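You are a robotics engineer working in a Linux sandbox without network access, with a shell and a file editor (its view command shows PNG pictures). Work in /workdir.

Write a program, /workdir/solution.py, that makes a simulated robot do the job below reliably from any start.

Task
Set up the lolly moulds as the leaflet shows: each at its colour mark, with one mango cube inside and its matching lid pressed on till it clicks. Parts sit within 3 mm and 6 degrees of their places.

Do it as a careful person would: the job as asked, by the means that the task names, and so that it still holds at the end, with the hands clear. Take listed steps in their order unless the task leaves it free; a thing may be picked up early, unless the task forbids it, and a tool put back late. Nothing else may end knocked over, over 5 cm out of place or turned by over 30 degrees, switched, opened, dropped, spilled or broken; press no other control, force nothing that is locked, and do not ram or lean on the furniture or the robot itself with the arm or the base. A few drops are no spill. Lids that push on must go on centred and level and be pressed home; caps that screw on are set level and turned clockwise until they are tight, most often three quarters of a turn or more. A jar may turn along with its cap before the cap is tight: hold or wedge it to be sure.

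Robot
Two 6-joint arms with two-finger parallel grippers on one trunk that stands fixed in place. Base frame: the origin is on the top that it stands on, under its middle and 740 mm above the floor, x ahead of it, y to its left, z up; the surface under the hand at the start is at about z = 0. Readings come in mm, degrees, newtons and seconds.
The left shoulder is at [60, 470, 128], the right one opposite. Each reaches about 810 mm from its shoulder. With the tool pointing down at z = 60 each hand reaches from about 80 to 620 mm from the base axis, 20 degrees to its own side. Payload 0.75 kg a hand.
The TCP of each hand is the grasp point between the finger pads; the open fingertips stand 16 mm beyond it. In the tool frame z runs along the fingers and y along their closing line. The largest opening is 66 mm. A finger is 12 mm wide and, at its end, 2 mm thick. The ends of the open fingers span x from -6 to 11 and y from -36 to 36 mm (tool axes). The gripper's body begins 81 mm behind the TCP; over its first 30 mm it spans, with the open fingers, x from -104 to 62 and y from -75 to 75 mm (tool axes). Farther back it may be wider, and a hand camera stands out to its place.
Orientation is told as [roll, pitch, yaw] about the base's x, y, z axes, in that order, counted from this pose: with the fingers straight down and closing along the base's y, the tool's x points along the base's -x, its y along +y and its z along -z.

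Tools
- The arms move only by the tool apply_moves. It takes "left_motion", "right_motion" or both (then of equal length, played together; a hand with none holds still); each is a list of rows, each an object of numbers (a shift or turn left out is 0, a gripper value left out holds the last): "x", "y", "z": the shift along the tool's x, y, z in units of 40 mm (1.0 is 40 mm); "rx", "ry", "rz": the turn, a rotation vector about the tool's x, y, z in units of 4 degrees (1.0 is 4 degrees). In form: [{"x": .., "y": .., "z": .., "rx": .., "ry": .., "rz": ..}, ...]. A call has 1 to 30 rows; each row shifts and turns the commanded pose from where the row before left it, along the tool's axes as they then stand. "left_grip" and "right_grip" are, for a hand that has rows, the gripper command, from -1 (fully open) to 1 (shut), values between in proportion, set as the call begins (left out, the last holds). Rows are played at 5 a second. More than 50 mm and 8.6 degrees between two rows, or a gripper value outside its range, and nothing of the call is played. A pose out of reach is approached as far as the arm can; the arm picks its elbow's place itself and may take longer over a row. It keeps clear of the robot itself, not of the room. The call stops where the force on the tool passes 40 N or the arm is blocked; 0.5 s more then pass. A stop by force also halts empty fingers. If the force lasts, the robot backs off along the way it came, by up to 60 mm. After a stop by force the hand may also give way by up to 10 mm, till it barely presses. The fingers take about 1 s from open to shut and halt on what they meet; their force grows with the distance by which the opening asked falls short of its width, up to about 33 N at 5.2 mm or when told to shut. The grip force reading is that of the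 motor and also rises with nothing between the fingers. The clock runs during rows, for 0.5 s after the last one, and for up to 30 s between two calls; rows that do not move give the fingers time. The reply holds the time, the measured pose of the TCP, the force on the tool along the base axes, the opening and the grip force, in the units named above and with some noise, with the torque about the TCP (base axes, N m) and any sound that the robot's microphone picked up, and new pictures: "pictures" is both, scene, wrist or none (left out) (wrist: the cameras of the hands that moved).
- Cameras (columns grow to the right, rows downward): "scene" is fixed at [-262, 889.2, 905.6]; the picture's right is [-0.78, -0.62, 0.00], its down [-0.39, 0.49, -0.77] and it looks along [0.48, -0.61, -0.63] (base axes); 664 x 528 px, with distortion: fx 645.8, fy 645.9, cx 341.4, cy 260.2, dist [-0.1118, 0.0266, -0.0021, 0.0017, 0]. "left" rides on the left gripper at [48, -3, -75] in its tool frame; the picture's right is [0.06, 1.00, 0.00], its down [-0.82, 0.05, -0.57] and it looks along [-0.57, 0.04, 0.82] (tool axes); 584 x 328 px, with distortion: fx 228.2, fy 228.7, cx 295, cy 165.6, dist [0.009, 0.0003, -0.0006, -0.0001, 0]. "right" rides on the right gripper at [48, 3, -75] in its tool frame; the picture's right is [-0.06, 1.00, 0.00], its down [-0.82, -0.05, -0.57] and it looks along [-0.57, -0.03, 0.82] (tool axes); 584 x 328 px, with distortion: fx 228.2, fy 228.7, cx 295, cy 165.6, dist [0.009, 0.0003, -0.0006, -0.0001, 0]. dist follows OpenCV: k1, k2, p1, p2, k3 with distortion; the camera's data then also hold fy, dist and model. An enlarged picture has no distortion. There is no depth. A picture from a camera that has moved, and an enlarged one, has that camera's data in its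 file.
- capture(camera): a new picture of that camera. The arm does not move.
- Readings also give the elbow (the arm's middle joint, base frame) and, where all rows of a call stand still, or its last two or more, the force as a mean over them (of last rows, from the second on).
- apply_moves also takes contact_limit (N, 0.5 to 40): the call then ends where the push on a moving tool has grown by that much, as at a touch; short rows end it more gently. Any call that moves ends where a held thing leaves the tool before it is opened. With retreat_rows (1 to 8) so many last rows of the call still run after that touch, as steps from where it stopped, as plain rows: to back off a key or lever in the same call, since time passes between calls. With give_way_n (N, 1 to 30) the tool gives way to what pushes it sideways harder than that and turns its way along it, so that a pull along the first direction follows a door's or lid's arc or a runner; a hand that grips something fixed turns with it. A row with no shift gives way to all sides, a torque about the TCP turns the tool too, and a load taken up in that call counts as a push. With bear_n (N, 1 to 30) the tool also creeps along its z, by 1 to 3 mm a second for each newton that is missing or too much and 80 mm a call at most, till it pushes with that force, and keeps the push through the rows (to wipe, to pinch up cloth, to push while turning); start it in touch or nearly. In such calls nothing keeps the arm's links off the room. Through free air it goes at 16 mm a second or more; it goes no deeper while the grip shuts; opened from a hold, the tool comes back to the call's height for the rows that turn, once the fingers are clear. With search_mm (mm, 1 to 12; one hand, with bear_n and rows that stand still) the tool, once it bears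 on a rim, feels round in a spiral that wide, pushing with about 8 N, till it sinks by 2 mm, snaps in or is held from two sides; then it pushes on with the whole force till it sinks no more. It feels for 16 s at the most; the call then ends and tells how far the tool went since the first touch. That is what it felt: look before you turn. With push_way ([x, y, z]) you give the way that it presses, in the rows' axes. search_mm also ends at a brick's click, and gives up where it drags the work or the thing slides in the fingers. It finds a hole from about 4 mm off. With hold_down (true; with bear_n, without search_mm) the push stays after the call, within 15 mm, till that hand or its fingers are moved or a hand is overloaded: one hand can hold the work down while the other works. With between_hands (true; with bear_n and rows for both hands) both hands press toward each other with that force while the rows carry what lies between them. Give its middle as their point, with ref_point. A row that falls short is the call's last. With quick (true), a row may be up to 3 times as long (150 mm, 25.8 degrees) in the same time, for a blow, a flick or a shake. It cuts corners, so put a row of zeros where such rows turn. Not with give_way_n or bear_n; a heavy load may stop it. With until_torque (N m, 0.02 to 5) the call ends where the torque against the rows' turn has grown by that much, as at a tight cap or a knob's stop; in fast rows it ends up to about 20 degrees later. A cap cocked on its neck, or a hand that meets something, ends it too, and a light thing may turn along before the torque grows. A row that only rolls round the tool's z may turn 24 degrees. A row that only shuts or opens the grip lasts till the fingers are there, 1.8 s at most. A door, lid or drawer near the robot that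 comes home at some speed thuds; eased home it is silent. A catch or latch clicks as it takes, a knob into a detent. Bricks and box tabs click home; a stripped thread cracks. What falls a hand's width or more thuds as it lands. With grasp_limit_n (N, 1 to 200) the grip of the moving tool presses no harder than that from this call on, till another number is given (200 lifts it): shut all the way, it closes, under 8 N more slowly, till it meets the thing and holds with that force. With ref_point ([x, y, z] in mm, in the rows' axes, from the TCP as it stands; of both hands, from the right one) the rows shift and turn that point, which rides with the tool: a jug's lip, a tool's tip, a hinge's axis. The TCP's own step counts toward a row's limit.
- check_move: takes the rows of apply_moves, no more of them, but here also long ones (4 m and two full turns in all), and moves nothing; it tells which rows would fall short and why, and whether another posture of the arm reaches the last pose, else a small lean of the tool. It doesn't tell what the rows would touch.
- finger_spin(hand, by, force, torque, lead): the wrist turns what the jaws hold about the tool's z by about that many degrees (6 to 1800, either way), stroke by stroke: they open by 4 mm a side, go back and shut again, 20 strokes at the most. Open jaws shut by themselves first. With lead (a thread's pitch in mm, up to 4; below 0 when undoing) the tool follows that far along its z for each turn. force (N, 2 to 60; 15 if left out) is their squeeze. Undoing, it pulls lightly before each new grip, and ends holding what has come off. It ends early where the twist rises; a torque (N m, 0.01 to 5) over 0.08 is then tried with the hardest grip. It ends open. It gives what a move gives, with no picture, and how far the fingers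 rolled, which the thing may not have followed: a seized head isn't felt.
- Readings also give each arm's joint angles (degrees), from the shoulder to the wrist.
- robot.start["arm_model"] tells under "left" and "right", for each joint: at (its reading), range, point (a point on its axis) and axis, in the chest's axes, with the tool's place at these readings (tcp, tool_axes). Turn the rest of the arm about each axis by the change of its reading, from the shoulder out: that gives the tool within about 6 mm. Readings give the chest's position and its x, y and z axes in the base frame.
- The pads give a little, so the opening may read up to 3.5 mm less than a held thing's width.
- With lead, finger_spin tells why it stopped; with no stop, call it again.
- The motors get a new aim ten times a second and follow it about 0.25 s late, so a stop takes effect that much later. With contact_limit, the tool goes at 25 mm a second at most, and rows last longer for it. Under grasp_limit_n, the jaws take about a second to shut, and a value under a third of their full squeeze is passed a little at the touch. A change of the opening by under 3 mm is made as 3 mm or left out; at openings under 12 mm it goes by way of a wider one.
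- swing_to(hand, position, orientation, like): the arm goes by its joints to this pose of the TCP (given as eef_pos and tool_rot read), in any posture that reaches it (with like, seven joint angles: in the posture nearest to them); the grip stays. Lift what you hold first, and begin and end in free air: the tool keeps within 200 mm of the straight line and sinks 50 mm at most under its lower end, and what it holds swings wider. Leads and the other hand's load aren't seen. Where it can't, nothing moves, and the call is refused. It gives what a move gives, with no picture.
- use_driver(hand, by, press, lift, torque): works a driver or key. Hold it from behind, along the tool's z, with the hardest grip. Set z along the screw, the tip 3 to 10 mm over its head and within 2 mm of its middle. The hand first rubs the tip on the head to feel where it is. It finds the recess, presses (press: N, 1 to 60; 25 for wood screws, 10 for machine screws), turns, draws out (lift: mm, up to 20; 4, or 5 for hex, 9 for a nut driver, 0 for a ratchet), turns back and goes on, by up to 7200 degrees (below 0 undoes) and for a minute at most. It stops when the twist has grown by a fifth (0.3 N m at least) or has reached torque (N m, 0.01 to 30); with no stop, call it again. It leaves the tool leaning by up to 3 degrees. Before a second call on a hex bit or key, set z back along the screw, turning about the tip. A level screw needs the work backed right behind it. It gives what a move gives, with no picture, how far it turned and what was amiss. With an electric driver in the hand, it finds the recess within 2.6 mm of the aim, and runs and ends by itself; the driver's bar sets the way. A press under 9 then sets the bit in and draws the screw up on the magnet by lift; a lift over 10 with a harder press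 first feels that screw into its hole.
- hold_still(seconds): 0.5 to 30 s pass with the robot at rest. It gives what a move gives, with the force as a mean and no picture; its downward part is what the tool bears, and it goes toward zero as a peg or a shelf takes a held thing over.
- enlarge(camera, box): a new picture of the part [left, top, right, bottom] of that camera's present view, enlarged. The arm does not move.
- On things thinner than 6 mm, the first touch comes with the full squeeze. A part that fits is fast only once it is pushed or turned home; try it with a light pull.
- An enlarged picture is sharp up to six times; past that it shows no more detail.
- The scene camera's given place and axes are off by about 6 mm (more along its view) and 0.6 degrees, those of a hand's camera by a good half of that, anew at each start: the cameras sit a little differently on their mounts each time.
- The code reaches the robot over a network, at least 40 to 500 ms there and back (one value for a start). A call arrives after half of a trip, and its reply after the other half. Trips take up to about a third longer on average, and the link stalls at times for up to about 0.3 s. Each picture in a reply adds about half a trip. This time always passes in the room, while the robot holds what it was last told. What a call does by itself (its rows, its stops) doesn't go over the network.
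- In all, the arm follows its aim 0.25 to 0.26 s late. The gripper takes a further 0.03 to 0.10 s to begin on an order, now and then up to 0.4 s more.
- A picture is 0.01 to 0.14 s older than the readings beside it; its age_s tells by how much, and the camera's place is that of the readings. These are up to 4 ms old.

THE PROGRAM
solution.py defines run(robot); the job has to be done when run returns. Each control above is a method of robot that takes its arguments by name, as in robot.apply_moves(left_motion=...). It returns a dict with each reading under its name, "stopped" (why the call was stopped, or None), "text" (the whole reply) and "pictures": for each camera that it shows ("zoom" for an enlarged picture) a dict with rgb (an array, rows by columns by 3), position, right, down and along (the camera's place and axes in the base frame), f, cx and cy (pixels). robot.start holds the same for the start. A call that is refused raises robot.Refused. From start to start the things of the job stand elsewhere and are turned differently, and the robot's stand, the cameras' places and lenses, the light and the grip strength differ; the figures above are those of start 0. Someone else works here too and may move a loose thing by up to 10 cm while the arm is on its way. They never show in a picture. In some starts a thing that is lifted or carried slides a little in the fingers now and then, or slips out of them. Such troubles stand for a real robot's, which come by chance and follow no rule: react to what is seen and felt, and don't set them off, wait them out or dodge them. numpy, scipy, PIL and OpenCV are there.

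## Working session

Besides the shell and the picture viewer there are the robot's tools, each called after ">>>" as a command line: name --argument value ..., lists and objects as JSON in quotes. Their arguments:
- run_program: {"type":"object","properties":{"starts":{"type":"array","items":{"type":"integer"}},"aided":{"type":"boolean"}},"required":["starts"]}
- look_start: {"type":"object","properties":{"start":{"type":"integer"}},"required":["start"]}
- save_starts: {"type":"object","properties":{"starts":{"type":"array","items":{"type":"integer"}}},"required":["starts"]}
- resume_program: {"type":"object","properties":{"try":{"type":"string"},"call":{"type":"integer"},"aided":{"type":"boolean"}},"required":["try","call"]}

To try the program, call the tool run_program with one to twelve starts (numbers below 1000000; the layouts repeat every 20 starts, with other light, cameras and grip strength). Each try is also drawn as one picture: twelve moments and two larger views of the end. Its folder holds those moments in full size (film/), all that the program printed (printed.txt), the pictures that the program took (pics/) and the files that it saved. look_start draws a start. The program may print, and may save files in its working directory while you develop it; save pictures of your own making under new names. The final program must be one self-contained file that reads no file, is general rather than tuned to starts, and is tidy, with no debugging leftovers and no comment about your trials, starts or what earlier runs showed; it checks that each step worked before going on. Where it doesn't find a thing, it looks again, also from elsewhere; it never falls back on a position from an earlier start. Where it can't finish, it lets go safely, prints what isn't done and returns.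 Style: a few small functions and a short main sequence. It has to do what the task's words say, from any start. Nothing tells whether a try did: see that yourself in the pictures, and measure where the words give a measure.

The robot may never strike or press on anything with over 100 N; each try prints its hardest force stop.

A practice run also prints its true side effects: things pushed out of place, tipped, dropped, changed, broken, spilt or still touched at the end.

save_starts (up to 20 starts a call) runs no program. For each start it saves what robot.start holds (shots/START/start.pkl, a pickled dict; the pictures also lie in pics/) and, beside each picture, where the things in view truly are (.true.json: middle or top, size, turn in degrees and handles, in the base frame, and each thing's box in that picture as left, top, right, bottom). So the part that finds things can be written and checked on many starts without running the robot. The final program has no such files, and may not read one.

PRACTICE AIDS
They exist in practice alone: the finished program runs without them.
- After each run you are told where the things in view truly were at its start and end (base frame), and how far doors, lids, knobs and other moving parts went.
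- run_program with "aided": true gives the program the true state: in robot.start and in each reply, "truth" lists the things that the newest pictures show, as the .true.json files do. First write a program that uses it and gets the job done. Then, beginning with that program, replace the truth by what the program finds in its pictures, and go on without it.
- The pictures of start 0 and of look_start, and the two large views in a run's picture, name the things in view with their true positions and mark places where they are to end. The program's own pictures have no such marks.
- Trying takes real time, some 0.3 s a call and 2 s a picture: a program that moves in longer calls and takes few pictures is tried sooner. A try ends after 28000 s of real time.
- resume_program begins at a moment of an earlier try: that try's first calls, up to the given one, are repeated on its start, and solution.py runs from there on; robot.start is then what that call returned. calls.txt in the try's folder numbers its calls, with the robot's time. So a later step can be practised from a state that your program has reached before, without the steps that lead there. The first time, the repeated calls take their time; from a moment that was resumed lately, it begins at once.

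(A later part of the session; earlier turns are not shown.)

>>> run_program --starts '[14]'

```text
start 14: the program ran to its end; ended at 38 s after 41 calls; force stops 0; side effects: none; picture: runs/003_start14/film.png
truly, at the start (base frame, mm): lolly stand middle [390.0, 37.0, 26.0], turned -95.0 degrees; lolly mould middle [383.0, 330.0, 45.0], turned -90.0 degrees; mango cube middle [250.0, 385.0, 17.0], turned -90.0 degrees; lolly mould middle [468.0, 330.0, 45.0], turned -90.0 degrees; mango cube middle [292.0, 385.0, 17.0], turned -90.0 degrees; lolly mould middle [383.0, 250.0, 45.0], turned -90.0 degrees; mango cube middle [250.0, 330.0, 17.0], turned -90.0 degrees; lolly mould middle [468.0, 250.0, 45.0], turned -90.0 degrees; mango cube middle [292.0, 330.0, 17.0], turned -90.0 degrees; lolly mould middle [383.0, 410.0, 45.0], turned -90.0 degrees; mango cube middle [250.0, 275.0, 17.0], turned -90.0 degrees; lolly mould middle [468.0, 410.0, 45.0], turned -90.0 degrees; mango cube middle [292.0, 275.0, 17.0], turned -90.0 degrees; stick lid middle [415.0, -217.0, 55.0], turned -96.0 degrees; stick lid middle [325.0, -208.0, 55.0], turned -96.0 degrees; stick lid middle [399.0, -376.0, 55.0], turned -96.0 degrees
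truly, at the end (base frame, mm): lolly stand middle [390.0, 37.0, 26.0], turned -95.0 degrees; lolly mould middle [383.0, 330.0, 45.0], turned -90.0 degrees; mango cube middle [250.0, 385.0, 17.0], turned -90.0 degrees; lolly mould middle [468.0, 330.0, 45.0], turned -90.0 degrees; mango cube middle [292.0, 385.0, 17.0], turned -90.0 degrees; lolly mould middle [383.0, 250.0, 45.0], turned -90.0 degrees; mango cube middle [250.0, 330.0, 17.0], turned -90.0 degrees; lolly mould middle [468.0, 250.0, 45.0], turned -90.0 degrees; mango cube middle [292.0, 330.0, 17.0], turned -90.0 degrees; lolly mould middle [383.0, 410.0, 45.0], turned -90.0 degrees; mango cube middle [250.0, 275.0, 17.0], turned -90.0 degrees; lolly mould middle [468.0, 410.0, 45.0], turned -90.0 degrees; mango cube middle [292.0, 275.0, 17.0], turned -90.0 degrees; stick lid middle [415.0, -217.0, 55.0], turned -96.0 degrees; stick lid middle [325.0, -208.0, 55.0], turned -96.0 degrees; stick lid middle [399.0, -376.0, 55.0], turned -96.0 degrees
, 99.4, 0.1, 85.4, 0.4] None
12.6 [393.3, -467.8, 200.9] [0.1, 1.2, -0.1] [9.9, 0.0, 3.8] 66.0 0.1 [0.3, -3.9, 0.0, 99.8, 0.1, 85.3, 0.4] None
13.5 [391.9, -468.0, 201.3] [0.1, 1.1, -0.1] [10.5, 0.2, 2.4] 66.0 0.0 [0.3, -4.1, 0.0, 100.0, 0.1, 85.3, 0.4] None
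14.4 [389.5, -468.1, 201.2] [0.1, 1.1, -0.1] [10.5, 0.5, 2.8] 66.0 0.0 [0.3, -4.6, 0.0, 100.6, 0.1, 85.2, 0.3] None
15.3 [389.3, -468.1, 201.4] [0.0, 1.1, -0.1] [3.1, -1.0, 0.3] 66.0 0.1 [0.3, -4.7, 0.0, 100.6, 0.1, 85.2, 0.3] None
16.2 [389.4, -468.1, 201.4] [0.0, 1.1, -0.1] [-2.5, 0.8, -4.4] 66.0 0.0 [0.3, -4.7, 0.0, 100.6, 0.1, 85.2, 0.4] None
17.1 [390.6, -468.5, 202.8] [0.0, 0.8, -0.1] [-7.6, -1.8, -3.3] 66.0 0.1 [0.3, -4.7, 0.0, 100.3, 0.1, 85.2, 0.3] None
17.9 [392.6, -468.7, 203.4] [0.0, 0.6, -0.1] [-7.4, 0.5, -3.8] 66.0 0.1 [0.2, -4.4, 0.0, 99.9, 0.1, 85.2, 0.3] None
18.8 [392.9, -468.6, 202.9] [0.0, 0.7, -0.1] [-6.1, 0.1, -0.7] 66.0 0.0 [0.2, -4.3, 0.0, 99.9, 0.1, 85.2, 0.3] None
19.7 [394.5, -468.4, 202.8] [0.0, 0.3, -0.1] [1.4, -0.4, 5.0] 66.0 0.1 [0.2, -4.3, 0.0, 99.8, 0.0, 84.7, 0.3] None
20.6 [395.2, -468.3, 201.5] [0.0, 0.1, -0.1] [0.4, -0.6, 4.3] 66.0 0.1 [0.2, -4.2, 0.0, 100.1, 0.0, 84.3, 0.3] None
21.5 [395.7, -468.5, 200.1] [0.0, 0.1, -0.1] [1.1, -0.4, 4.2] 66.0 0.0 [0.2, -4.1, 0.0, 100.2, 0.0, 84.1, 0.3] None
22.4 [395.2, -468.4, 198.8] [0.0, 0.2, -0.1] [-4.4, -0.4, -1.7] 66.0 0.0 [0.2, -4.1, 0.0, 100.4, 0.0, 84.0, 0.3] None
23.3 [393.8, -468.7, 198.8] [0.0, 0.6, -0.1] [-5.2, 0.8, -3.4] 66.0 0.1 [0.2, -4.1, 0.0, 100.4, 0.0, 84.3, 0.3] None
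24.1 [393.9, -468.6, 200.3] [0.0, 0.7, -0.1] [-6.6, -0.4, -5.4] 66.0 0.0 [0.2, -4.1, 0.0, 100.1, 0.0, 84.7, 0.3] None
25.0 [393.7, -468.4, 202.5] [0.0, 0.7, -0.1] [-6.6, -0.2, -5.1] 66.0 0.0 [0.2, -4.1, 0.0, 99.7, 0.0, 85.2, 0.3] None
26.6 [394.2, -389.0, 202.9] [-0.1, 0.5, 0.0] [-7.6, -2.3, -5.3] 66.0 0.1 [13.6, -2.4, 0.0, 97.6, 0.0, 85.3, 13.5] None
28.2 [394.5, -388.9, 202.9] [-0.1, 0.5, 0.0] [-6.6, -2.5, -2.3] 66.0 0.0 [13.6, -2.3, 0.0, 97.6, 0.0, 85.4, 13.6] None
29.7 [397.5, -468.4, 201.1] [0.0, 1.1, -0.2] [10.1, 0.9, 2.2] 66.0 0.1 [0.2, -3.2, 0.0, 98.9, 0.0, 85.4, 0.4] None
31.4 [397.3, -468.4, 201.2] [0.0, 1.1, -0.2] [8.8, 0.6, 1.3] 66.0 0.1 [0.2, -3.2, 0.0, 98.9, 0.0, 85.4, 0.3] None
34.3 [396.6, -468.6, 200.7] [-1.2, 0.1, -87.6] [1.7, 0.4, -2.6] 66.0 0.0 [0.2, -3.2, 0.0, 99.1, 0.1, 85.4, 87.8] None
37.3 [396.4, -468.9, 200.9] [-1.2, 0.1, -88.1] [8.5, -0.3, 2.1] 0.0 23.5 [0.1, -3.3, 0.0, 99.1, 0.1, 85.4, 88.2] None
every row is in reach
```

```bash
cd /workdir; cat runs/003_start14/printed.txt | head -45; mkdir -p dev; cat > dev/mont.py <<'E'
import cv2,sys,numpy as np
def mont(ims,cols,out,scale=1):
    H=max(i.shape[0] for i in ims);W=max(i.shape[1] for i in ims)
    ims=[cv2.copyMakeBorder(i,0,H-i.shape[0],0,W-i.shape[1],0) for i in ims]
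    while len(ims)%cols: ims.append(ims[0]*0)
    m=np.vstack([np.hstack(ims[k:k+cols]) for k in range(0,len(ims),cols)])
    if scale!=1: m=cv2.resize(m,None,fx=scale,fy=scale,interpolation=cv2.INTER_AREA if scale<1 else cv2.INTER_CUBIC)
    cv2.imwrite(out,m)
if __name__=='__main__':
    out=sys.argv[1]; cols=int(sys.argv[2]); sc=float(sys.argv[3])
    ims=[]
    for f in sys.argv[4:]:
        i=cv2.imread(f); cv2.putText(i,f.split('/')[-1][:-4],(4,16),0,0.55,(0,0,255),2); ims.append(i)
    mont(ims,cols,out,sc)
E
ls runs/003_start14/pics/*.png; python3 dev/mont.py /tmp/z.png 2 1 runs/003_start14/pics/00[1-4]_zoom.png runs/003_start14/pics/00[6]_zoom.png runs/003_start14/pics/0[34]*zoom.png
```

```text
0.0 [395.6, -469.1, 203.6] [0.1, 0.8, -0.1] [0.7, -0.3, -0.6] 66.0 0.0 [0.1, -3.8, 0.0, 99.2, 0.1, 85.5, 0.1] None
2.7 [395.5, -469.1, 203.4] [0.1, 0.8, -0.1] [3.5, -0.8, 2.6] 66.0 0.0 [0.1, -3.8, 0.0, 99.2, 0.1, 85.4, 0.1] None
t: 2.7
left_eef_pos: [301.9, 290.4, 347.0]
left_tool_rot: [0.6, 0.5, 0.0]
left_ft_force: [-1.5, 1.6, -2.4]
left_mean force: [-1.45, 0.96, -1.61]
left_moment: [-0.13, -0.09, 0.02]
left_width: 66.0
left_gripper_force: 0.0
left_joint angles: [36.7, -6.3, 0.0, 73.9, -0.1, 113.2, 36.5]
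left_elbow: [81.2, 454.1, 433.0]
right_eef_pos: [395.5, -469.1, 203.4]
right_tool_rot: [0.1, 0.8, -0.1]
right_ft_force: [3.5, -0.8, 2.6]
right_mean force: [3.96, -0.09, 2.62]
right_moment: [0.05, 0.28, 0.02]
right_width: 66.0
right_gripper_force: 0.0
right_joint angles: [0.1, -3.8, 0.0, 99.2, 0.1, 85.4, 0.1]
right_elbow: [100.0, -469.9, 431.0]
right joints allow a turn about the tool's z of: [170.0, -170.0]
chest position: [0.1, 0.1, 127.8]
chest axes: [[1.0, 0.0, 0.0], [0.0, 1.0, 0.0], [0.0, 0.0, 1.0]]
3.8 [395.5, -469.1, 203.3] [0.1, 0.8, -0.1] [2.4, -0.8, 2.3] 66.0 0.0 [0.1, -3.8, 0.0, 99.2, 0.1, 85.4, 0.1] None
4.6 [395.3, -467.9, 203.1] [0.1, 0.8, -0.1] [1.0, 0.1, 0.5] 66.0 0.1 [0.3, -3.8, 0.0, 99.2, 0.1, 85.4, 0.4] None
5.5 [395.2, -465.4, 203.2] [0.1, 0.8, 0.0] [2.6, -0.2, 1.7] 66.0 0.1 [0.7, -3.8, 0.0, 99.2, 0.1, 85.4, 0.7] None
6.4 [395.1, -463.2, 203.3] [0.1, 0.8, 0.0] [2.5, 0.2, 2.9] 66.0 0.1 [1.1, -3.8, 0.0, 99.3, 0.1, 85.4, 1.1] None
7.3 [395.2, -462.1, 203.1] [0.1, 0.8, 0.0] [1.2, -0.9, 2.4] 66.0 0.1 [1.3, -3.8, 0.0, 99.3, 0.1, 85.4, 1.3] None
8.2 [395.2, -462.5, 203.1] [0.1, 0.8, -0.1] [-0.2, -0.4, -1.3] 66.0 0.1 [1.2, -3.8, 0.0, 99.3, 0.1, 85.4, 1.2] None
9.1 [395.2, -464.5, 203.0] [0.1, 0.8, -0.1] [2.1, 0.1, 0.7] 66.0 0.0 [0.9, -3.8, 0.0, 99.3, 0.1, 85.4, 1.0] None
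10.0 [395.4, -465.5, 203.2] [0.1, 0.8, -0.1] [-2.1, -0.8, -1.0] 66.0 0.1 [0.7, -3.8, 0.0, 99.3, 0.1, 85.4, 0.7] None
10.9 [395.4, -467.4, 203.3] [0.1, 0.8, -0.1] [1.2, 0.9, 0.1] 66.0 0.0 [0.4, -3.8, 0.0, 99.2, 0.1, 85.4, 0.4] None
11.8 [394.8, -467.9, 202.5] [0.1, 0.9, -0.1] [7.2, 0.5, 3.3] 66.0 0.1 [0.3, -3.8, 0.0, 99.4, 0.1, 85.4, 0.4] None
12.6 [393.3, -467.8, 200.9] [0.1, 1.2, -0.1] [9.9, 0.0, 3.8] 66.0 0.1 [0.3, -3.9, 0.0, 99.8, 0.1, 85.3, 0.4] None
13.5 [391.9, -468.0, 201.3] [0.1, 1.1, -0.1] [10.5, 0.2, 2.4] 66.0 0.0 [0.3, -4.1, 0.0, 100.0, 0.1, 85.3, 0.4] None
14.4 [389.5, -468.1, 201.2] [0.1, 1.1, -0.1] [10.5, 0.5, 2.8] 66.0 0.0 [0.3, -4.6, 0.0, 100.6, 0.1, 85.2, 0.3] None
15.3 [389.3, -468.1, 201.4] [0.0, 1.1, -0.1] [3.1, -1.0, 0.3] 66.0 0.1 [0.3, -4.7, 0.0, 100.6, 0.1, 85.2, 0.3] None
16.2 [389.4, -468.1, 201.4] [0.0, 1.1, -0.1] [-2.5, 0.8, -4.4] 66.0 0.0 [0.3, -4.7, 0.0, 100.6, 0.1, 85.2, 0.4] None
17.1 [390.6, -468.5, 202.8] [0.0, 0.8, -0.1] [-7.6, -1.8, -3.3] 66.0 0.1 [0.3, -4.7, 0.0, 100.3, 0.1, 85.2, 0.3] None
17.9 [392.6, -468.7, 203.4] [0.0, 0.6, -0.1] [-7.4, 0.5, -3.8] 66.0 0.1 [0.2, -4.4, 0.0, 99.9, 0.1, 85.2, 0.3] None
18.8 [392.9, -468.6, 202.9] [0.0, 0.7, -0.1] [-6.1, 0.1, -0.7] 66.0 0.0 [0.2, -4.3, 0.0, 99.9, 0.1, 85.2, 0.3] None
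19.7 [394.5, -468.4, 202.8] [0.0, 0.3, -0.1] [1.4, -0.4, 5.0] 66.0 0.1 [0.2, -4.3, 0.0, 99.8, 0.0, 84.7, 0.3] None
20.6 [395.2, -468.3, 201.5] [0.0, 0.1, -0.1] [0.4, -0.6, 4.3] 66.0 0.1 [0.2, -4.2, 0.0, 100.1, 0.0, 84.3, 0.3] None
21.5 [395.7, -468.5, 200.1] [0.0, 0.1, -0.1] [1.1, -0.4, 4.2] 66.0 0.0 [0.2, -4.1, 0.0, 100.2, 0.0, 84.1, 0.3] None
runs/003_start14/pics/000_left.png
runs/003_start14/pics/000_right.png
runs/003_start14/pics/000_scene.png
runs/003_start14/pics/001_zoom.png
runs/003_start14/pics/002_zoom.png
runs/003_start14/pics/003_zoom.png
runs/003_start14/pics/004_zoom.png
runs/003_start14/pics/005_zoom.png
runs/003_start14/pics/006_zoom.png
runs/003_start14/pics/044_zoom.png
runs/003_start14/pics/045_right.png
runs/003_start14/pics/046_zoom.png
```

View /tmp/z.png

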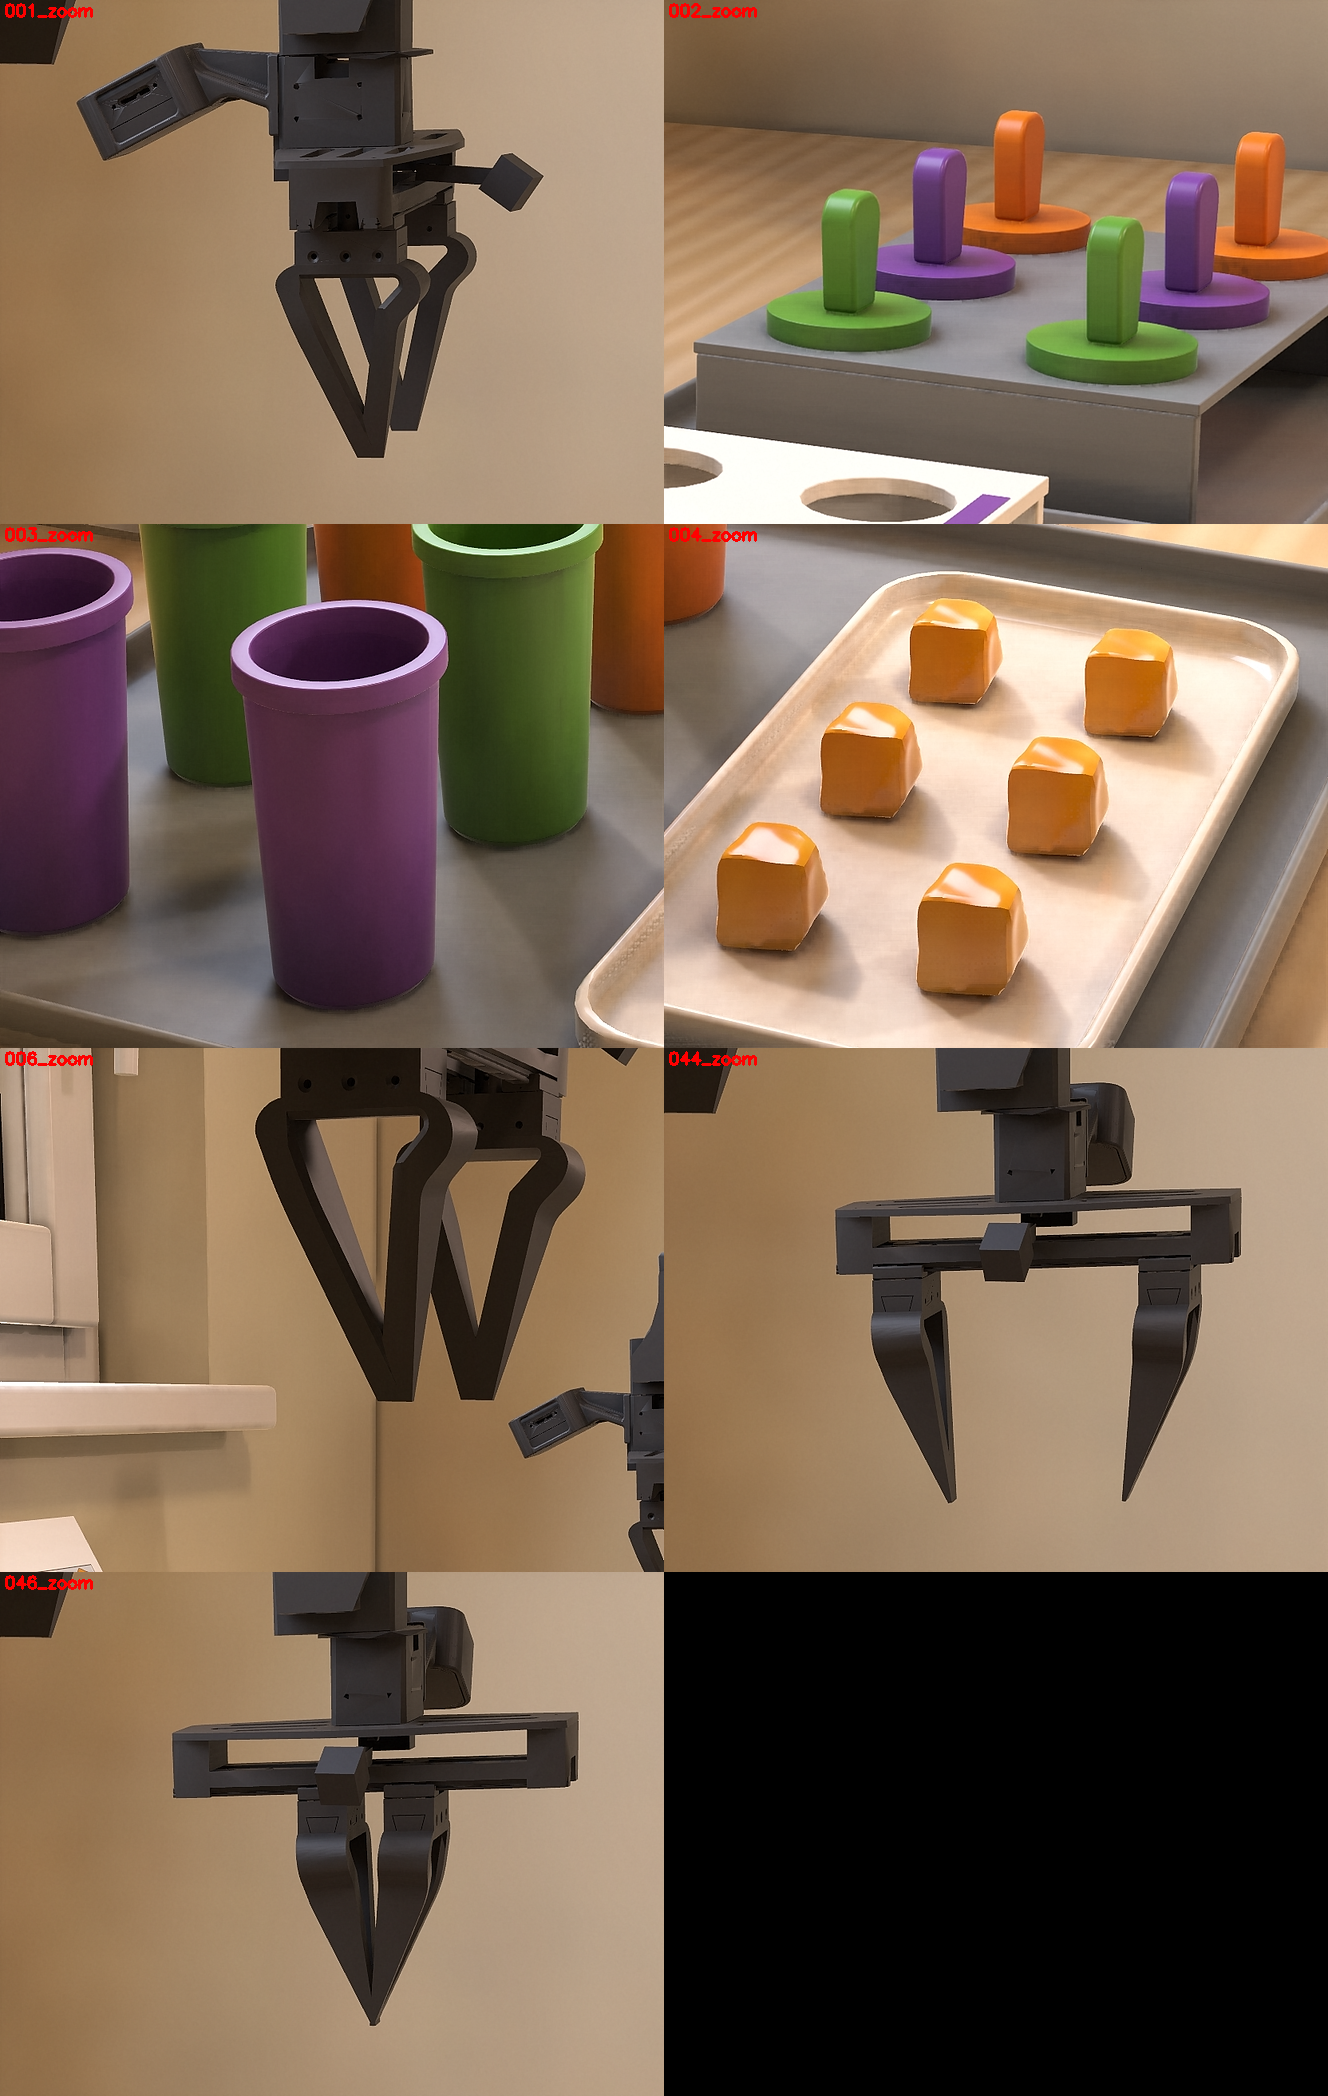

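```bash
cd /workdir; cat > dev/base.py <<'E'
import numpy as np, pickle, time
from scipy.spatial.transform import Rotation as Rot
DOWN=np.diag([-1.,1,-1])
SH={'left':np.array([60.,470,128]),'right':np.array([60.,-470,128])}
def T(R=np.eye(3),p=(0,0,0)):
    M=np.eye(4);M[:3,:3]=R;M[:3,3]=p;return M
def rz(a): return Rot.from_euler('z',a,degrees=True).as_matrix()
def ry(a): return Rot.from_euler('y',a,degrees=True).as_matrix()
def tool(r,h): return T(Rot.from_euler('xyz',r[h+'_tool_rot'],degrees=True).as_matrix()@DOWN,r[h+'_eef_pos'])
def orient(az,tilt,roll):
    return rz(az)@ry(-tilt)@DOWN@rz(roll)
def radial(h,p):
    d=np.array(p)-SH[h];return np.degrees(np.arctan2(d[1],d[0]))
class Arm:
    def __init__(s,robot,h): s.robot=robot;s.h=h;s.r=robot.start;s.log=[]
    @property
    def pose(s): return tool(s.r,s.h)
    def call(s,rows,**k):
        if 'grip' in k: k[s.h+'_grip']=k.pop('grip')
        s.r=s.robot.apply_moves(**{s.h+'_motion':rows},**k)
        if s.r['stopped']: print('STOP',s.r['stopped'])
        return s.r
    def rows(s,A,B,step=30,astep=7):
        rv=Rot.from_matrix(A[:3,:3].T@B[:3,:3]).as_rotvec()
        d=B[:3,3]-A[:3,3]
        n=int(max(1,np.ceil(np.linalg.norm(d)/step),np.ceil(np.degrees(np.linalg.norm(rv))/astep)))
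        out=[]
        for i in range(n):
            R=A[:3,:3]@Rot.from_rotvec(rv*i/n).as_matrix()
            out.append(dict(zip(('x','y','z','rx','ry','rz'),map(float,np.r_[R.T@d/n/40,np.degrees(rv)/n/4]))))
        return out
    def go(s,B,step=30,n=1,**k):
        for _ in range(n):
            rows=s.rows(s.pose,B,step)
            for i in range(0,len(rows),30):
                s.call(rows[i:i+30],**k)
    def shift(s,d,**k):
        B=s.pose;B[:3,3]+=d;s.go(B,**k)
    def snap(s,tag=''):
        p=s.robot.capture(camera=s.h)['pictures'][s.h]
        s.log.append(dict(tag=tag,h=s.h,pic=p,r={k:v for k,v in s.r.items() if k not in('pictures',)}))
        return p
    def show(s,tag=''):
        r=s.r;h=s.h
        print(tag,r['t'],r[h+'_eef_pos'],r[h+'_tool_rot'],'F',r[h+'_ft_force'],'w',r[h+'_width'],r[h+'_gripper_force'],r[h+'_joint angles'],r['stopped'])
E
cat > dev/e1.py <<'E'
def run(robot):
    t0=time.time()
    st=[t for t in robot.start['truth'] if t['name']=='lolly stand'][0]
    c=np.array(st['centre']);
    a=Arm(robot,'right');l=Arm(robot,'left')
    l.go(T(orient(0,0,0),[300,420,260]))
    def at(p,tilt,roll,tag,daz=0):
        a.go(T(orient(radial('right',p)+daz,tilt,roll),p),n=2);a.show(tag);a.snap(tag)
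    az=np.radians(radial('right',c));u=np.array([np.cos(az),np.sin(az),0]);v=np.array([-u[1],u[0],0])
    P=lambda r,s,z:np.array([c[0],c[1],z])+u*r+v*s
    at(P(-60,0,200),0,0,'a0')
    robot.enlarge(camera='scene',box=[250,180,420,315])
    at(P(-60,0,140),0,0,'a1')
    for nm,d in (('v',v),('u',u),('z',np.array([0,0,1.]))):
        for sg in (1,-1):
            a.shift(sg*15*d);a.shift(-sg*15*d);a.show(nm+str(sg));a.snap(nm+str(sg))
    at(P(-120,0,140),0,0,'a2')
    at(P(0,0,140),0,0,'a3')
    at(P(-60,80,140),0,0,'a4')
    at(P(-60,-80,140),0,0,'a5')
    at(P(-100,0,130),20,0,'a6')
    at(P(-140,0,130),40,0,'a7')
    at(P(-30,0,160),0,80,'b0')
    at(P(0,0,160),0,160,'b1')
    at(P(-30,0,160),20,160,'b2')
    at(P(-40,0,160),40,160,'b3')
    at(P(40,0,160),30,160,'b4')
    at(P(90,0,150),35,160,'b5')
    at(P(-30,0,160),0,80,'b0')
    at(P(-30,0,160),0,-80,'c0')
    at(P(0,0,160),0,-160,'c1')
    at(P(-40,0,160),40,-160,'c3')
    at(P(-30,0,160),0,-80,'c0')
    at(P(-60,0,200),0,0,'a0')
    for g in (-0.5,0,0.5,0.8,1):
        a.call([{}]*4,grip=g);a.show('g');a.snap('g')
    pickle.dump(dict(log=a.log,truth=robot.start['truth'],model=robot.start['arm_model']),open('log.pkl','wb'))
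E
cat dev/base.py dev/e1.py > solution.py
```

```text
(no output)
```

>>> run_program --starts '[4,7]' --aided true

```text
start 4: the program ran to its end; ended at 85 s after 90 calls; force stops 0; side effects: none; picture: runs/004_start4/film.png
truly, at the start (base frame, mm): lolly stand middle [377.0, -56.0, 26.0], turned -159.0 degrees; lolly mould middle [383.0, 230.0, 45.0], turned -90.0 degrees; mango cube middle [250.0, 285.0, 17.0], turned -90.0 degrees; lolly mould middle [468.0, 230.0, 45.0], turned -90.0 degrees; mango cube middle [292.0, 285.0, 17.0], turned -90.0 degrees; lolly mould middle [383.0, 150.0, 45.0], turned -90.0 degrees; mango cube middle [250.0, 230.0, 17.0], turned -90.0 degrees; lolly mould middle [449.0, 158.0, 45.0], turned 10.0 degrees; mango cube middle [292.0, 230.0, 17.0], turned -90.0 degrees; lolly mould middle [383.0, 310.0, 45.0], turned -90.0 degrees; mango cube middle [250.0, 175.0, 17.0], turned -90.0 degrees; lolly mould middle [468.0, 310.0, 45.0], turned -90.0 degrees; mango cube middle [292.0, 175.0, 17.0], turned -90.0 degrees; stick lid middle [429.0, -309.0, 55.0], turned -95.0 degrees; stick lid middle [339.0, -301.0, 55.0], turned -95.0 degrees; stick lid middle [415.0, -469.0, 55.0], turned -95.0 degrees
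truly, at the end (base frame, mm): lolly stand middle [377.0, -56.0, 26.0], turned -159.0 degrees; lolly mould middle [383.0, 230.0, 45.0], turned -90.0 degrees; mango cube middle [250.0, 285.0, 17.0], turned -90.0 degrees; lolly mould middle [468.0, 230.0, 45.0], turned -90.0 degrees; mango cube middle [292.0, 285.0, 17.0], turned -90.0 degrees; lolly mould middle [383.0, 150.0, 45.0], turned -90.0 degrees; mango cube middle [250.0, 230.0, 17.0], turned -90.0 degrees; lolly mould middle [449.0, 158.0, 45.0], turned 10.0 degrees; mango cube middle [292.0, 230.0, 17.0], turned -90.0 degrees; lolly mould middle [383.0, 310.0, 45.0], turned -90.0 degrees; mango cube middle [250.0, 175.0, 17.0], turned -90.0 degrees; lolly mould middle [468.0, 310.0, 45.0], turned -90.0 degrees; mango cube middle [292.0, 175.0, 17.0], turned -90.0 degrees; stick lid middle [429.0, -309.0, 55.0], turned -95.0 degrees; stick lid middle [339.0, -301.0, 55.0], turned -95.0 degrees; stick lid middle [415.0, -469.0, 55.0], turned -95.0 degrees
-0.4, 43.1] F [-8.3, -7.4, -2.0] w 66.0 0.0 [42.8, 22.4, 0.0, 75.7, 0.2, 81.5, -0.3] None
a6 30.9 [315.2, -135.9, 129.7] [0.0, -20.4, 52.4] F [6.6, 8.1, -0.3] w 66.0 0.1 [52.7, 2.3, 0.0, 108.9, -0.2, 48.5, 0.3] None
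a7 33.2 [292.3, -168.4, 129.9] [-0.3, -40.1, 52.5] F [5.1, 6.6, -1.0] w 66.0 0.0 [52.5, -12.6, 0.0, 132.8, -0.9, 19.7, 0.8] None
b0 37.5 [358.6, -79.5, 160.6] [0.1, 0.0, -27.5] F [-8.6, -10.1, -3.4] w 66.0 0.1 [52.6, 27.5, 0.0, 63.7, 0.0, 88.7, 80.1] None
b1 41.5 [377.1, -55.7, 159.4] [-0.3, -0.1, -107.5] F [-9.4, -12.9, -4.8] w 66.0 0.1 [52.5, 35.6, 0.0, 50.2, 0.3, 94.3, 160.0] None
b2 43.7 [358.4, -80.3, 159.3] [7.4, 19.1, -106.3] F [8.2, 9.8, 1.5] w 66.0 0.1 [52.6, 13.3, 0.0, 88.2, -0.2, 58.0, 160.2] None
b3 45.9 [352.9, -87.2, 161.6] [16.6, 37.6, -101.5] F [6.2, 7.4, 0.2] w 66.0 0.0 [52.6, 2.7, 0.0, 109.2, -0.3, 27.5, 160.1] None
b4 48.3 [401.4, -22.4, 160.2] [10.8, 28.1, -104.6] F [-8.0, -9.0, -2.3] w 66.0 0.0 [52.5, 21.9, 0.0, 77.9, 0.5, 50.2, 159.6] None
b5 50.3 [434.1, 16.9, 148.6] [13.5, 32.9, -103.8] F [0.4, 1.4, 1.8] w 66.0 0.1 [52.5, 30.2, 0.0, 68.7, 0.0, 45.9, 160.2] None
b0 54.5 [358.4, -80.2, 161.7] [0.2, 0.1, -27.1] F [9.3, 11.9, 0.9] w 66.0 0.0 [52.5, 27.3, 0.0, 63.9, 0.2, 88.7, 79.6] None
c0 60.7 [358.4, -80.3, 161.7] [-0.3, 0.2, 132.5] F [6.4, 8.4, 2.8] w 66.0 0.1 [52.7, 27.1, 0.0, 64.0, -0.3, 88.6, -79.9] None
c1 64.7 [375.9, -55.5, 160.7] [-0.2, 0.0, -147.3] F [-9.7, -12.3, -3.7] w 66.0 0.0 [52.6, 35.3, 0.0, 50.6, 0.2, 94.1, -160.2] None
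c3 67.5 [352.9, -87.7, 159.5] [-16.1, 37.3, -152.6] F [7.4, 8.4, 0.0] w 66.0 0.0 [52.4, 2.9, 0.0, 109.1, 0.5, 27.7, -160.9] None
c0 71.7 [358.2, -79.5, 160.9] [-0.1, -0.1, 132.4] F [-6.3, -6.3, -1.1] w 66.0 0.1 [52.6, 27.4, 0.0, 63.9, 0.0, 88.6, -79.9] None
a0 75.7 [340.3, -104.7, 200.7] [-0.2, -0.1, 52.1] F [11.0, 12.3, 4.6] w 66.0 0.0 [52.6, 20.4, 0.0, 67.3, -0.2, 92.2, 0.4] None
g 77.5 [340.1, -104.7, 200.9] [-0.2, -0.1, 52.1] F [4.8, 4.5, -1.1] w 49.9 0.1 [52.6, 20.4, 0.0, 67.3, -0.2, 92.2, 0.4] None
g 79.2 [340.0, -104.8, 201.1] [-0.2, -0.2, 52.1] F [6.9, 9.2, 1.1] w 33.1 0.1 [52.6, 20.3, 0.0, 67.4, -0.2, 92.2, 0.4] None
g 81.0 [339.8, -104.9, 201.3] [-0.2, -0.2, 52.1] F [7.5, 9.5, 1.5] w 17.0 0.0 [52.6, 20.3, 0.0, 67.4, -0.2, 92.2, 0.4] None
g 82.8 [339.7, -105.0, 201.5] [-0.2, -0.2, 52.1] F [7.2, 8.6, 1.5] w 6.0 0.1 [52.6, 20.2, 0.0, 67.4, -0.2, 92.2, 0.5] None
g 84.5 [339.6, -105.0, 201.8] [-0.2, -0.2, 52.1] F [7.1, 9.4, 1.6] w 0.0 26.2 [52.6, 20.2, 0.0, 67.4, -0.2, 92.2, 0.5] None

start 7: the program ran to its end; ended at 79 s after 90 calls; force stops 0; side effects: none; picture: runs/004_start7/film.png
truly, at the start (base frame, mm): lolly stand middle [357.0, -18.0, 26.0], turned -5.0 degrees; lolly mould middle [381.0, 297.0, 45.0], turned -90.0 degrees; mango cube middle [248.0, 351.0, 17.0], turned -90.0 degrees; lolly mould middle [466.0, 297.0, 45.0], turned -90.0 degrees; mango cube middle [290.0, 351.0, 17.0], turned -90.0 degrees; lolly mould middle [381.0, 217.0, 45.0], turned -90.0 degrees; mango cube middle [249.0, 296.0, 17.0], turned -90.0 degrees; lolly mould middle [466.0, 217.0, 45.0], turned -90.0 degrees; mango cube middle [291.0, 296.0, 17.0], turned -90.0 degrees; lolly mould middle [381.0, 377.0, 45.0], turned -90.0 degrees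; mango cube middle [249.0, 241.0, 17.0], turned -90.0 degrees; lolly mould middle [466.0, 377.0, 45.0], turned -90.0 degrees; mango cube middle [291.0, 241.0, 17.0], turned -90.0 degrees; stick lid middle [417.0, -260.0, 55.0], turned -90.0 degrees; stick lid middle [327.0, -260.0, 55.0], turned -90.0 degrees; stick lid middle [416.0, -420.0, 55.0], turned -90.0 degrees
truly, at the end (base frame, mm): lolly stand middle [357.0, -18.0, 26.0], turned -5.0 degrees; lolly mould middle [381.0, 297.0, 45.0], turned -90.0 degrees; mango cube middle [248.0, 351.0, 17.0], turned -90.0 degrees; lolly mould middle [466.0, 297.0, 45.0], turned -90.0 degrees; mango cube middle [290.0, 351.0, 17.0], turned -90.0 degrees; lolly mould middle [381.0, 217.0, 45.0], turned -90.0 degrees; mango cube middle [249.0, 296.0, 17.0], turned -90.0 degrees; lolly mould middle [466.0, 217.0, 45.0], turned -90.0 degrees; mango cube middle [291.0, 296.0, 17.0], turned -90.0 degrees; lolly mould middle [381.0, 377.0, 45.0], turned -90.0 degrees; mango cube middle [249.0, 241.0, 17.0], turned -90.0 degrees; lolly mould middle [466.0, 377.0, 45.0], turned -90.0 degrees; mango cube middle [291.0, 241.0, 17.0], turned -90.0 degrees; stick lid middle [417.0, -260.0, 55.0], turned -90.0 degrees; stick lid middle [327.0, -260.0, 55.0], turned -90.0 degrees; stick lid middle [416.0, -420.0, 55.0], turned -90.0 degrees
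138.9] [0.5, 0.1, 47.4] F [-10.6, -10.4, -3.2] w 65.9 0.0 [47.2, 26.9, 0.0, 68.8, 0.5, 84.4, -0.3] None
a6 28.1 [302.0, -102.5, 129.8] [-0.4, -20.4, 56.7] F [6.6, 10.6, -0.4] w 65.9 0.1 [56.9, 5.7, 0.0, 104.5, -0.7, 49.5, 0.6] None
a7 30.1 [279.2, -135.4, 131.4] [0.1, -40.3, 56.8] F [3.2, 7.9, 0.1] w 65.9 0.1 [56.7, -9.2, 0.0, 129.2, 0.4, 19.7, -0.5] None
b0 34.1 [341.5, -44.5, 159.7] [-0.2, 0.0, -23.5] F [-9.4, -15.5, -4.6] w 65.9 0.0 [56.5, 32.3, 0.0, 55.8, 0.0, 92.0, 80.0] None
b1 38.0 [356.2, -16.9, 160.2] [-0.3, -0.2, -103.3] F [-12.6, -18.1, -7.3] w 65.9 0.1 [56.7, 42.5, 0.0, 37.6, 0.3, 100.1, 160.1] None
b2 40.0 [341.3, -43.5, 159.2] [7.1, 18.8, -102.3] F [8.4, 12.4, 1.0] w 65.9 0.0 [56.6, 17.4, 0.0, 82.2, 0.0, 60.3, 160.0] None
b3 42.0 [334.8, -52.4, 161.1] [16.2, 37.5, -97.7] F [1.9, 3.1, -2.8] w 65.9 0.1 [56.6, 5.9, 0.0, 104.9, 0.2, 28.7, 159.7] None
b4 44.0 [379.5, 15.8, 161.2] [11.1, 27.8, -100.7] F [-7.9, -12.7, -4.2] w 65.9 0.1 [56.7, 25.9, 0.0, 71.3, -0.2, 53.0, 160.2] None
b5 45.9 [407.0, 58.7, 149.6] [13.5, 32.8, -99.2] F [-1.7, -3.0, 0.5] w 65.9 0.0 [56.7, 34.5, 0.0, 61.0, 0.2, 49.3, 159.7] None
b0 49.9 [340.0, -43.2, 159.6] [-0.3, 0.1, -23.3] F [1.7, 4.3, -4.6] w 65.9 0.0 [56.7, 32.6, 0.0, 55.4, 0.1, 92.3, 80.0] None
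c0 55.9 [339.7, -42.6, 163.5] [-0.5, 0.1, 136.9] F [3.3, 6.7, 0.6] w 65.9 0.1 [56.9, 32.0, 0.0, 55.7, -0.2, 91.9, -80.1] None
c1 59.7 [357.6, -16.6, 165.6] [-0.6, 0.9, -143.0] F [1.2, 2.1, 5.1] w 65.9 0.1 [56.6, 41.4, 0.0, 38.7, 0.3, 98.8, -160.3] None
c3 62.3 [335.5, -52.1, 160.1] [-16.1, 37.2, -149.1] F [6.3, 10.8, -1.1] w 65.9 0.1 [56.7, 6.2, 0.0, 104.7, -0.4, 28.9, -159.5] None
c0 66.3 [340.8, -43.3, 160.4] [0.2, 0.0, 136.9] F [-9.9, -14.5, -6.1] w 65.9 0.1 [56.7, 32.6, 0.0, 55.3, 0.0, 92.3, -80.3] None
a0 70.2 [324.6, -69.0, 201.7] [0.0, -0.3, 56.3] F [10.5, 16.1, 4.9] w 65.9 0.0 [56.6, 24.9, 0.0, 60.0, 0.0, 94.8, 0.2] None
g 71.8 [324.1, -68.9, 201.9] [0.1, -0.4, 56.3] F [7.7, 11.4, 2.2] w 49.9 0.1 [56.6, 24.9, 0.0, 60.0, 0.1, 94.8, 0.2] None
g 73.5 [323.8, -69.0, 202.3] [0.0, -0.4, 56.3] F [9.8, 14.6, 4.3] w 33.0 0.0 [56.7, 24.8, 0.0, 60.1, 0.0, 94.8, 0.3] None
g 75.1 [323.3, -69.1, 202.2] [0.1, -0.3, 56.3] F [9.8, 15.4, 5.8] w 16.0 0.1 [56.7, 24.8, 0.0, 60.2, 0.1, 94.8, 0.3] None
g 76.8 [323.6, -69.4, 202.4] [0.0, -0.3, 56.3] F [4.3, 7.4, 0.1] w 6.1 0.0 [56.7, 24.7, 0.0, 60.2, 0.0, 94.8, 0.3] None
g 78.5 [323.2, -69.3, 202.7] [0.1, -0.4, 56.3] F [5.4, 9.1, 0.3] w 0.0 26.2 [56.7, 24.7, 0.0, 60.2, 0.1, 94.7, 0.3] None
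```

```bash
cd /workdir; ls runs runs/*start4
```

```text
runs:
002_start1
003_start14
004_start4
004_start7

runs/004_start4:
calls.txt
film
film.png
log.pkl
pics
printed.txt
solution.py
```

```bash
cd /workdir; python3 - <<'E'
import pickle,cv2,sys
sys.path.insert(0,'dev')
from mont import mont
L=pickle.load(open('runs/004_start4/log.pkl','rb'))['log']
ims=[]
for e in L:
    if e['tag'] in('a1','a6','a7','b1','b3','b5') or (e['tag']=='g' and e['r']['right_width'] in (33.1,0.0)):
        i=e['pic']['rgb'][...,::-1].copy();cv2.putText(i,e['tag'],(4,16),0,0.6,(0,0,255),2);ims.append(i)
mont(ims,2,'/tmp/z.png')
E
ls runs/004_start4/pics/*zoom*
```

```text
runs/004_start4/pics/006_zoom.json
runs/004_start4/pics/006_zoom.png
```

View /tmp/z.png

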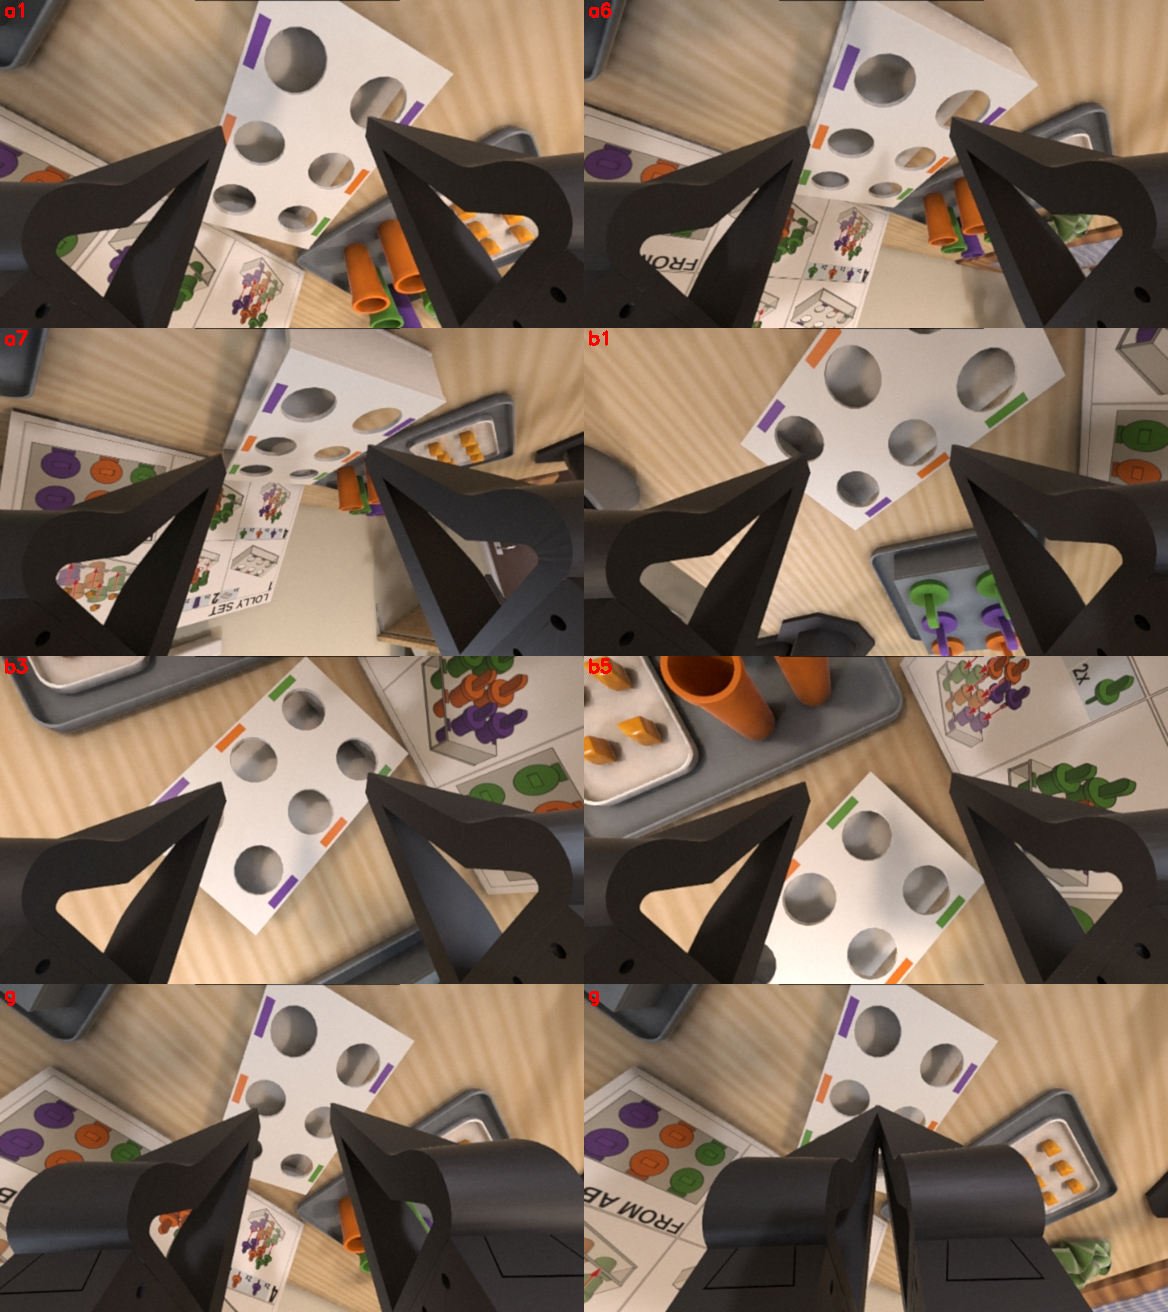

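```bash
cd /workdir; cat > dev/vis0.py <<'E'
import numpy as np,cv2,json
from scipy.spatial.transform import Rotation as Rot
def load(f):
    p=json.load(open(f[:-4]+'.json'));p={k:(np.array(v) if isinstance(v,list) else v) for k,v in p.items()};p['rgb']=cv2.imread(f)[...,::-1].copy();return p
def campose(p):
    M=np.eye(4);R=np.c_[p['right'],p['down'],p['along']];U,_,V=np.linalg.svd(R);M[:3,:3]=U@V;M[:3,3]=p['position'];return M
def projc(p,X):
    x=X[...,0]/X[...,2];y=X[...,1]/X[...,2]
    k1,k2,p1,p2,k3=p.get('dist',np.zeros(5));r2=x*x+y*y;k=1+r2*(k1+r2*(k2+r2*k3))
    xd=x*k+2*p1*x*y+p2*(r2+2*x*x);yd=y*k+p1*(r2+2*y*y)+2*p2*x*y
    return np.stack([p['f']*xd+p['cx'],p.get('fy',p['f'])*yd+p['cy']],-1)
def proj(p,X,C=None):
    if C is None:C=campose(p)
    return projc(p,(np.asarray(X,float)-C[:3,3])@C[:3,:3])
def ortho(p,c,yaw,z,w,h,s,C=None):
    u,v=np.meshgrid((np.arange(int(w*s))+.5)/s-w/2,h/2-(np.arange(int(h*s))+.5)/s)
    a=np.radians(yaw);X=np.stack([c[0]+u*np.cos(a)-v*np.sin(a),c[1]+u*np.sin(a)+v*np.cos(a),u*0+z],-1)
    m=proj(p,X,C).astype(np.float32)
    return cv2.remap(p['rgb'],m[...,0],m[...,1],cv2.INTER_CUBIC)
E
python3 - <<'E'
import sys;sys.path.insert(0,'dev')
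from vis0 import *
p=load('runs/004_start4/pics/006_zoom.png')
o=ortho(p,(377,-56),-159,52,280,200,4)[...,::-1].copy()
cv2.imwrite('/tmp/z.png',o)
E
```

```text
(no output)
```

View /tmp/z.png

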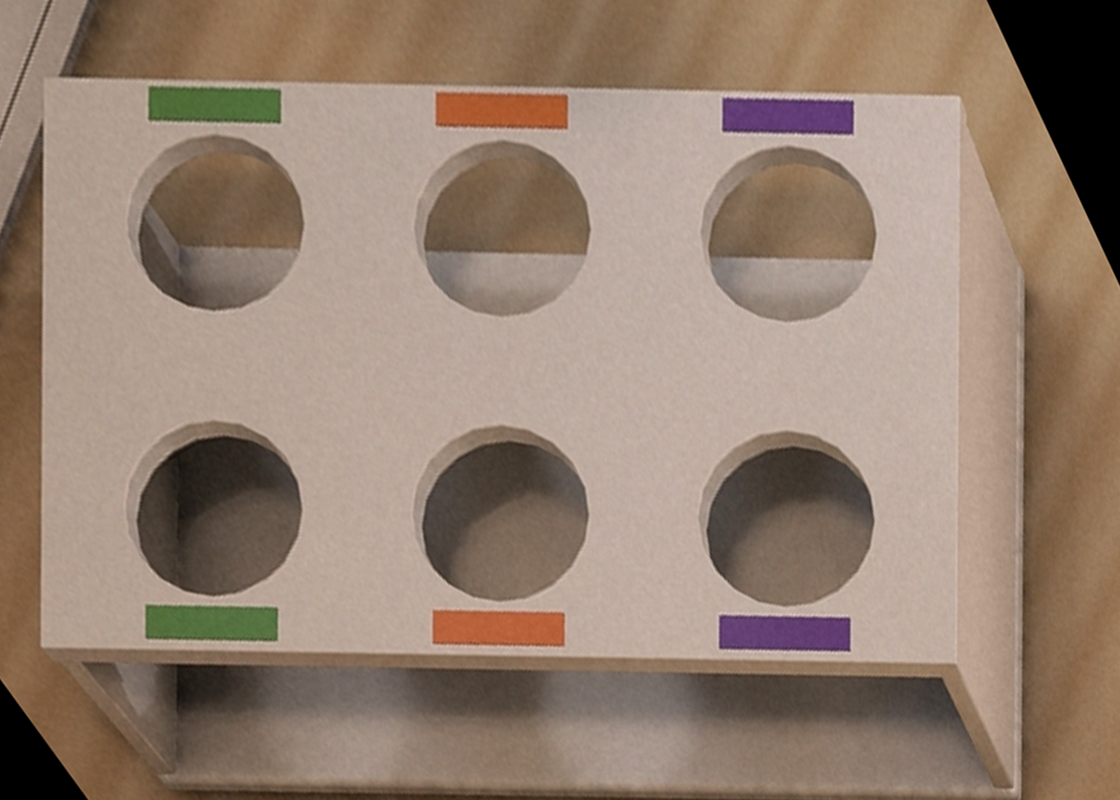

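```bash
cd /workdir; python3 - <<'E'
import numpy as np,cv2,sys
sys.path.insert(0,'dev')
from mont import mont
ims=[]
for s in range(20):
  for c in ('left','right'):
    im=cv2.GaussianBlur(cv2.imread(f'shots/{s}/pics/000_{c}.png'),(0,0),1).astype(np.float32)[...,::-1]
    hsv=cv2.cvtColor(im/255,cv2.COLOR_RGB2HSV).reshape(-1,3)
    k=hsv[:,2]>0.2
    h=np.radians(hsv[k,0]);sa=hsv[k,1]
    x=(110+105*sa*np.cos(h)).astype(int);y=(110-105*sa*np.sin(h)).astype(int)
    H=np.zeros((220,220));np.add.at(H,(y,x),1)
    C=np.zeros((220,220,3));np.add.at(C,(y,x),im.reshape(-1,3)[k])
    C=C/np.maximum(H,1)[...,None]
    o=np.where(H[...,None]>=2,C[...,::-1],255*np.ones(3)).astype(np.uint8)
    for r in(.25,.5,.75,1):cv2.circle(o,(110,110),int(105*r),(200,200,200),1)
    cv2.putText(o,f'{s}{c[0]}',(2,14),0,.5,(0,0,0),1)
    ims.append(o[:190,50:])
mont(ims,8,'/tmp/z.png')
E
```

```text
(no output)
```

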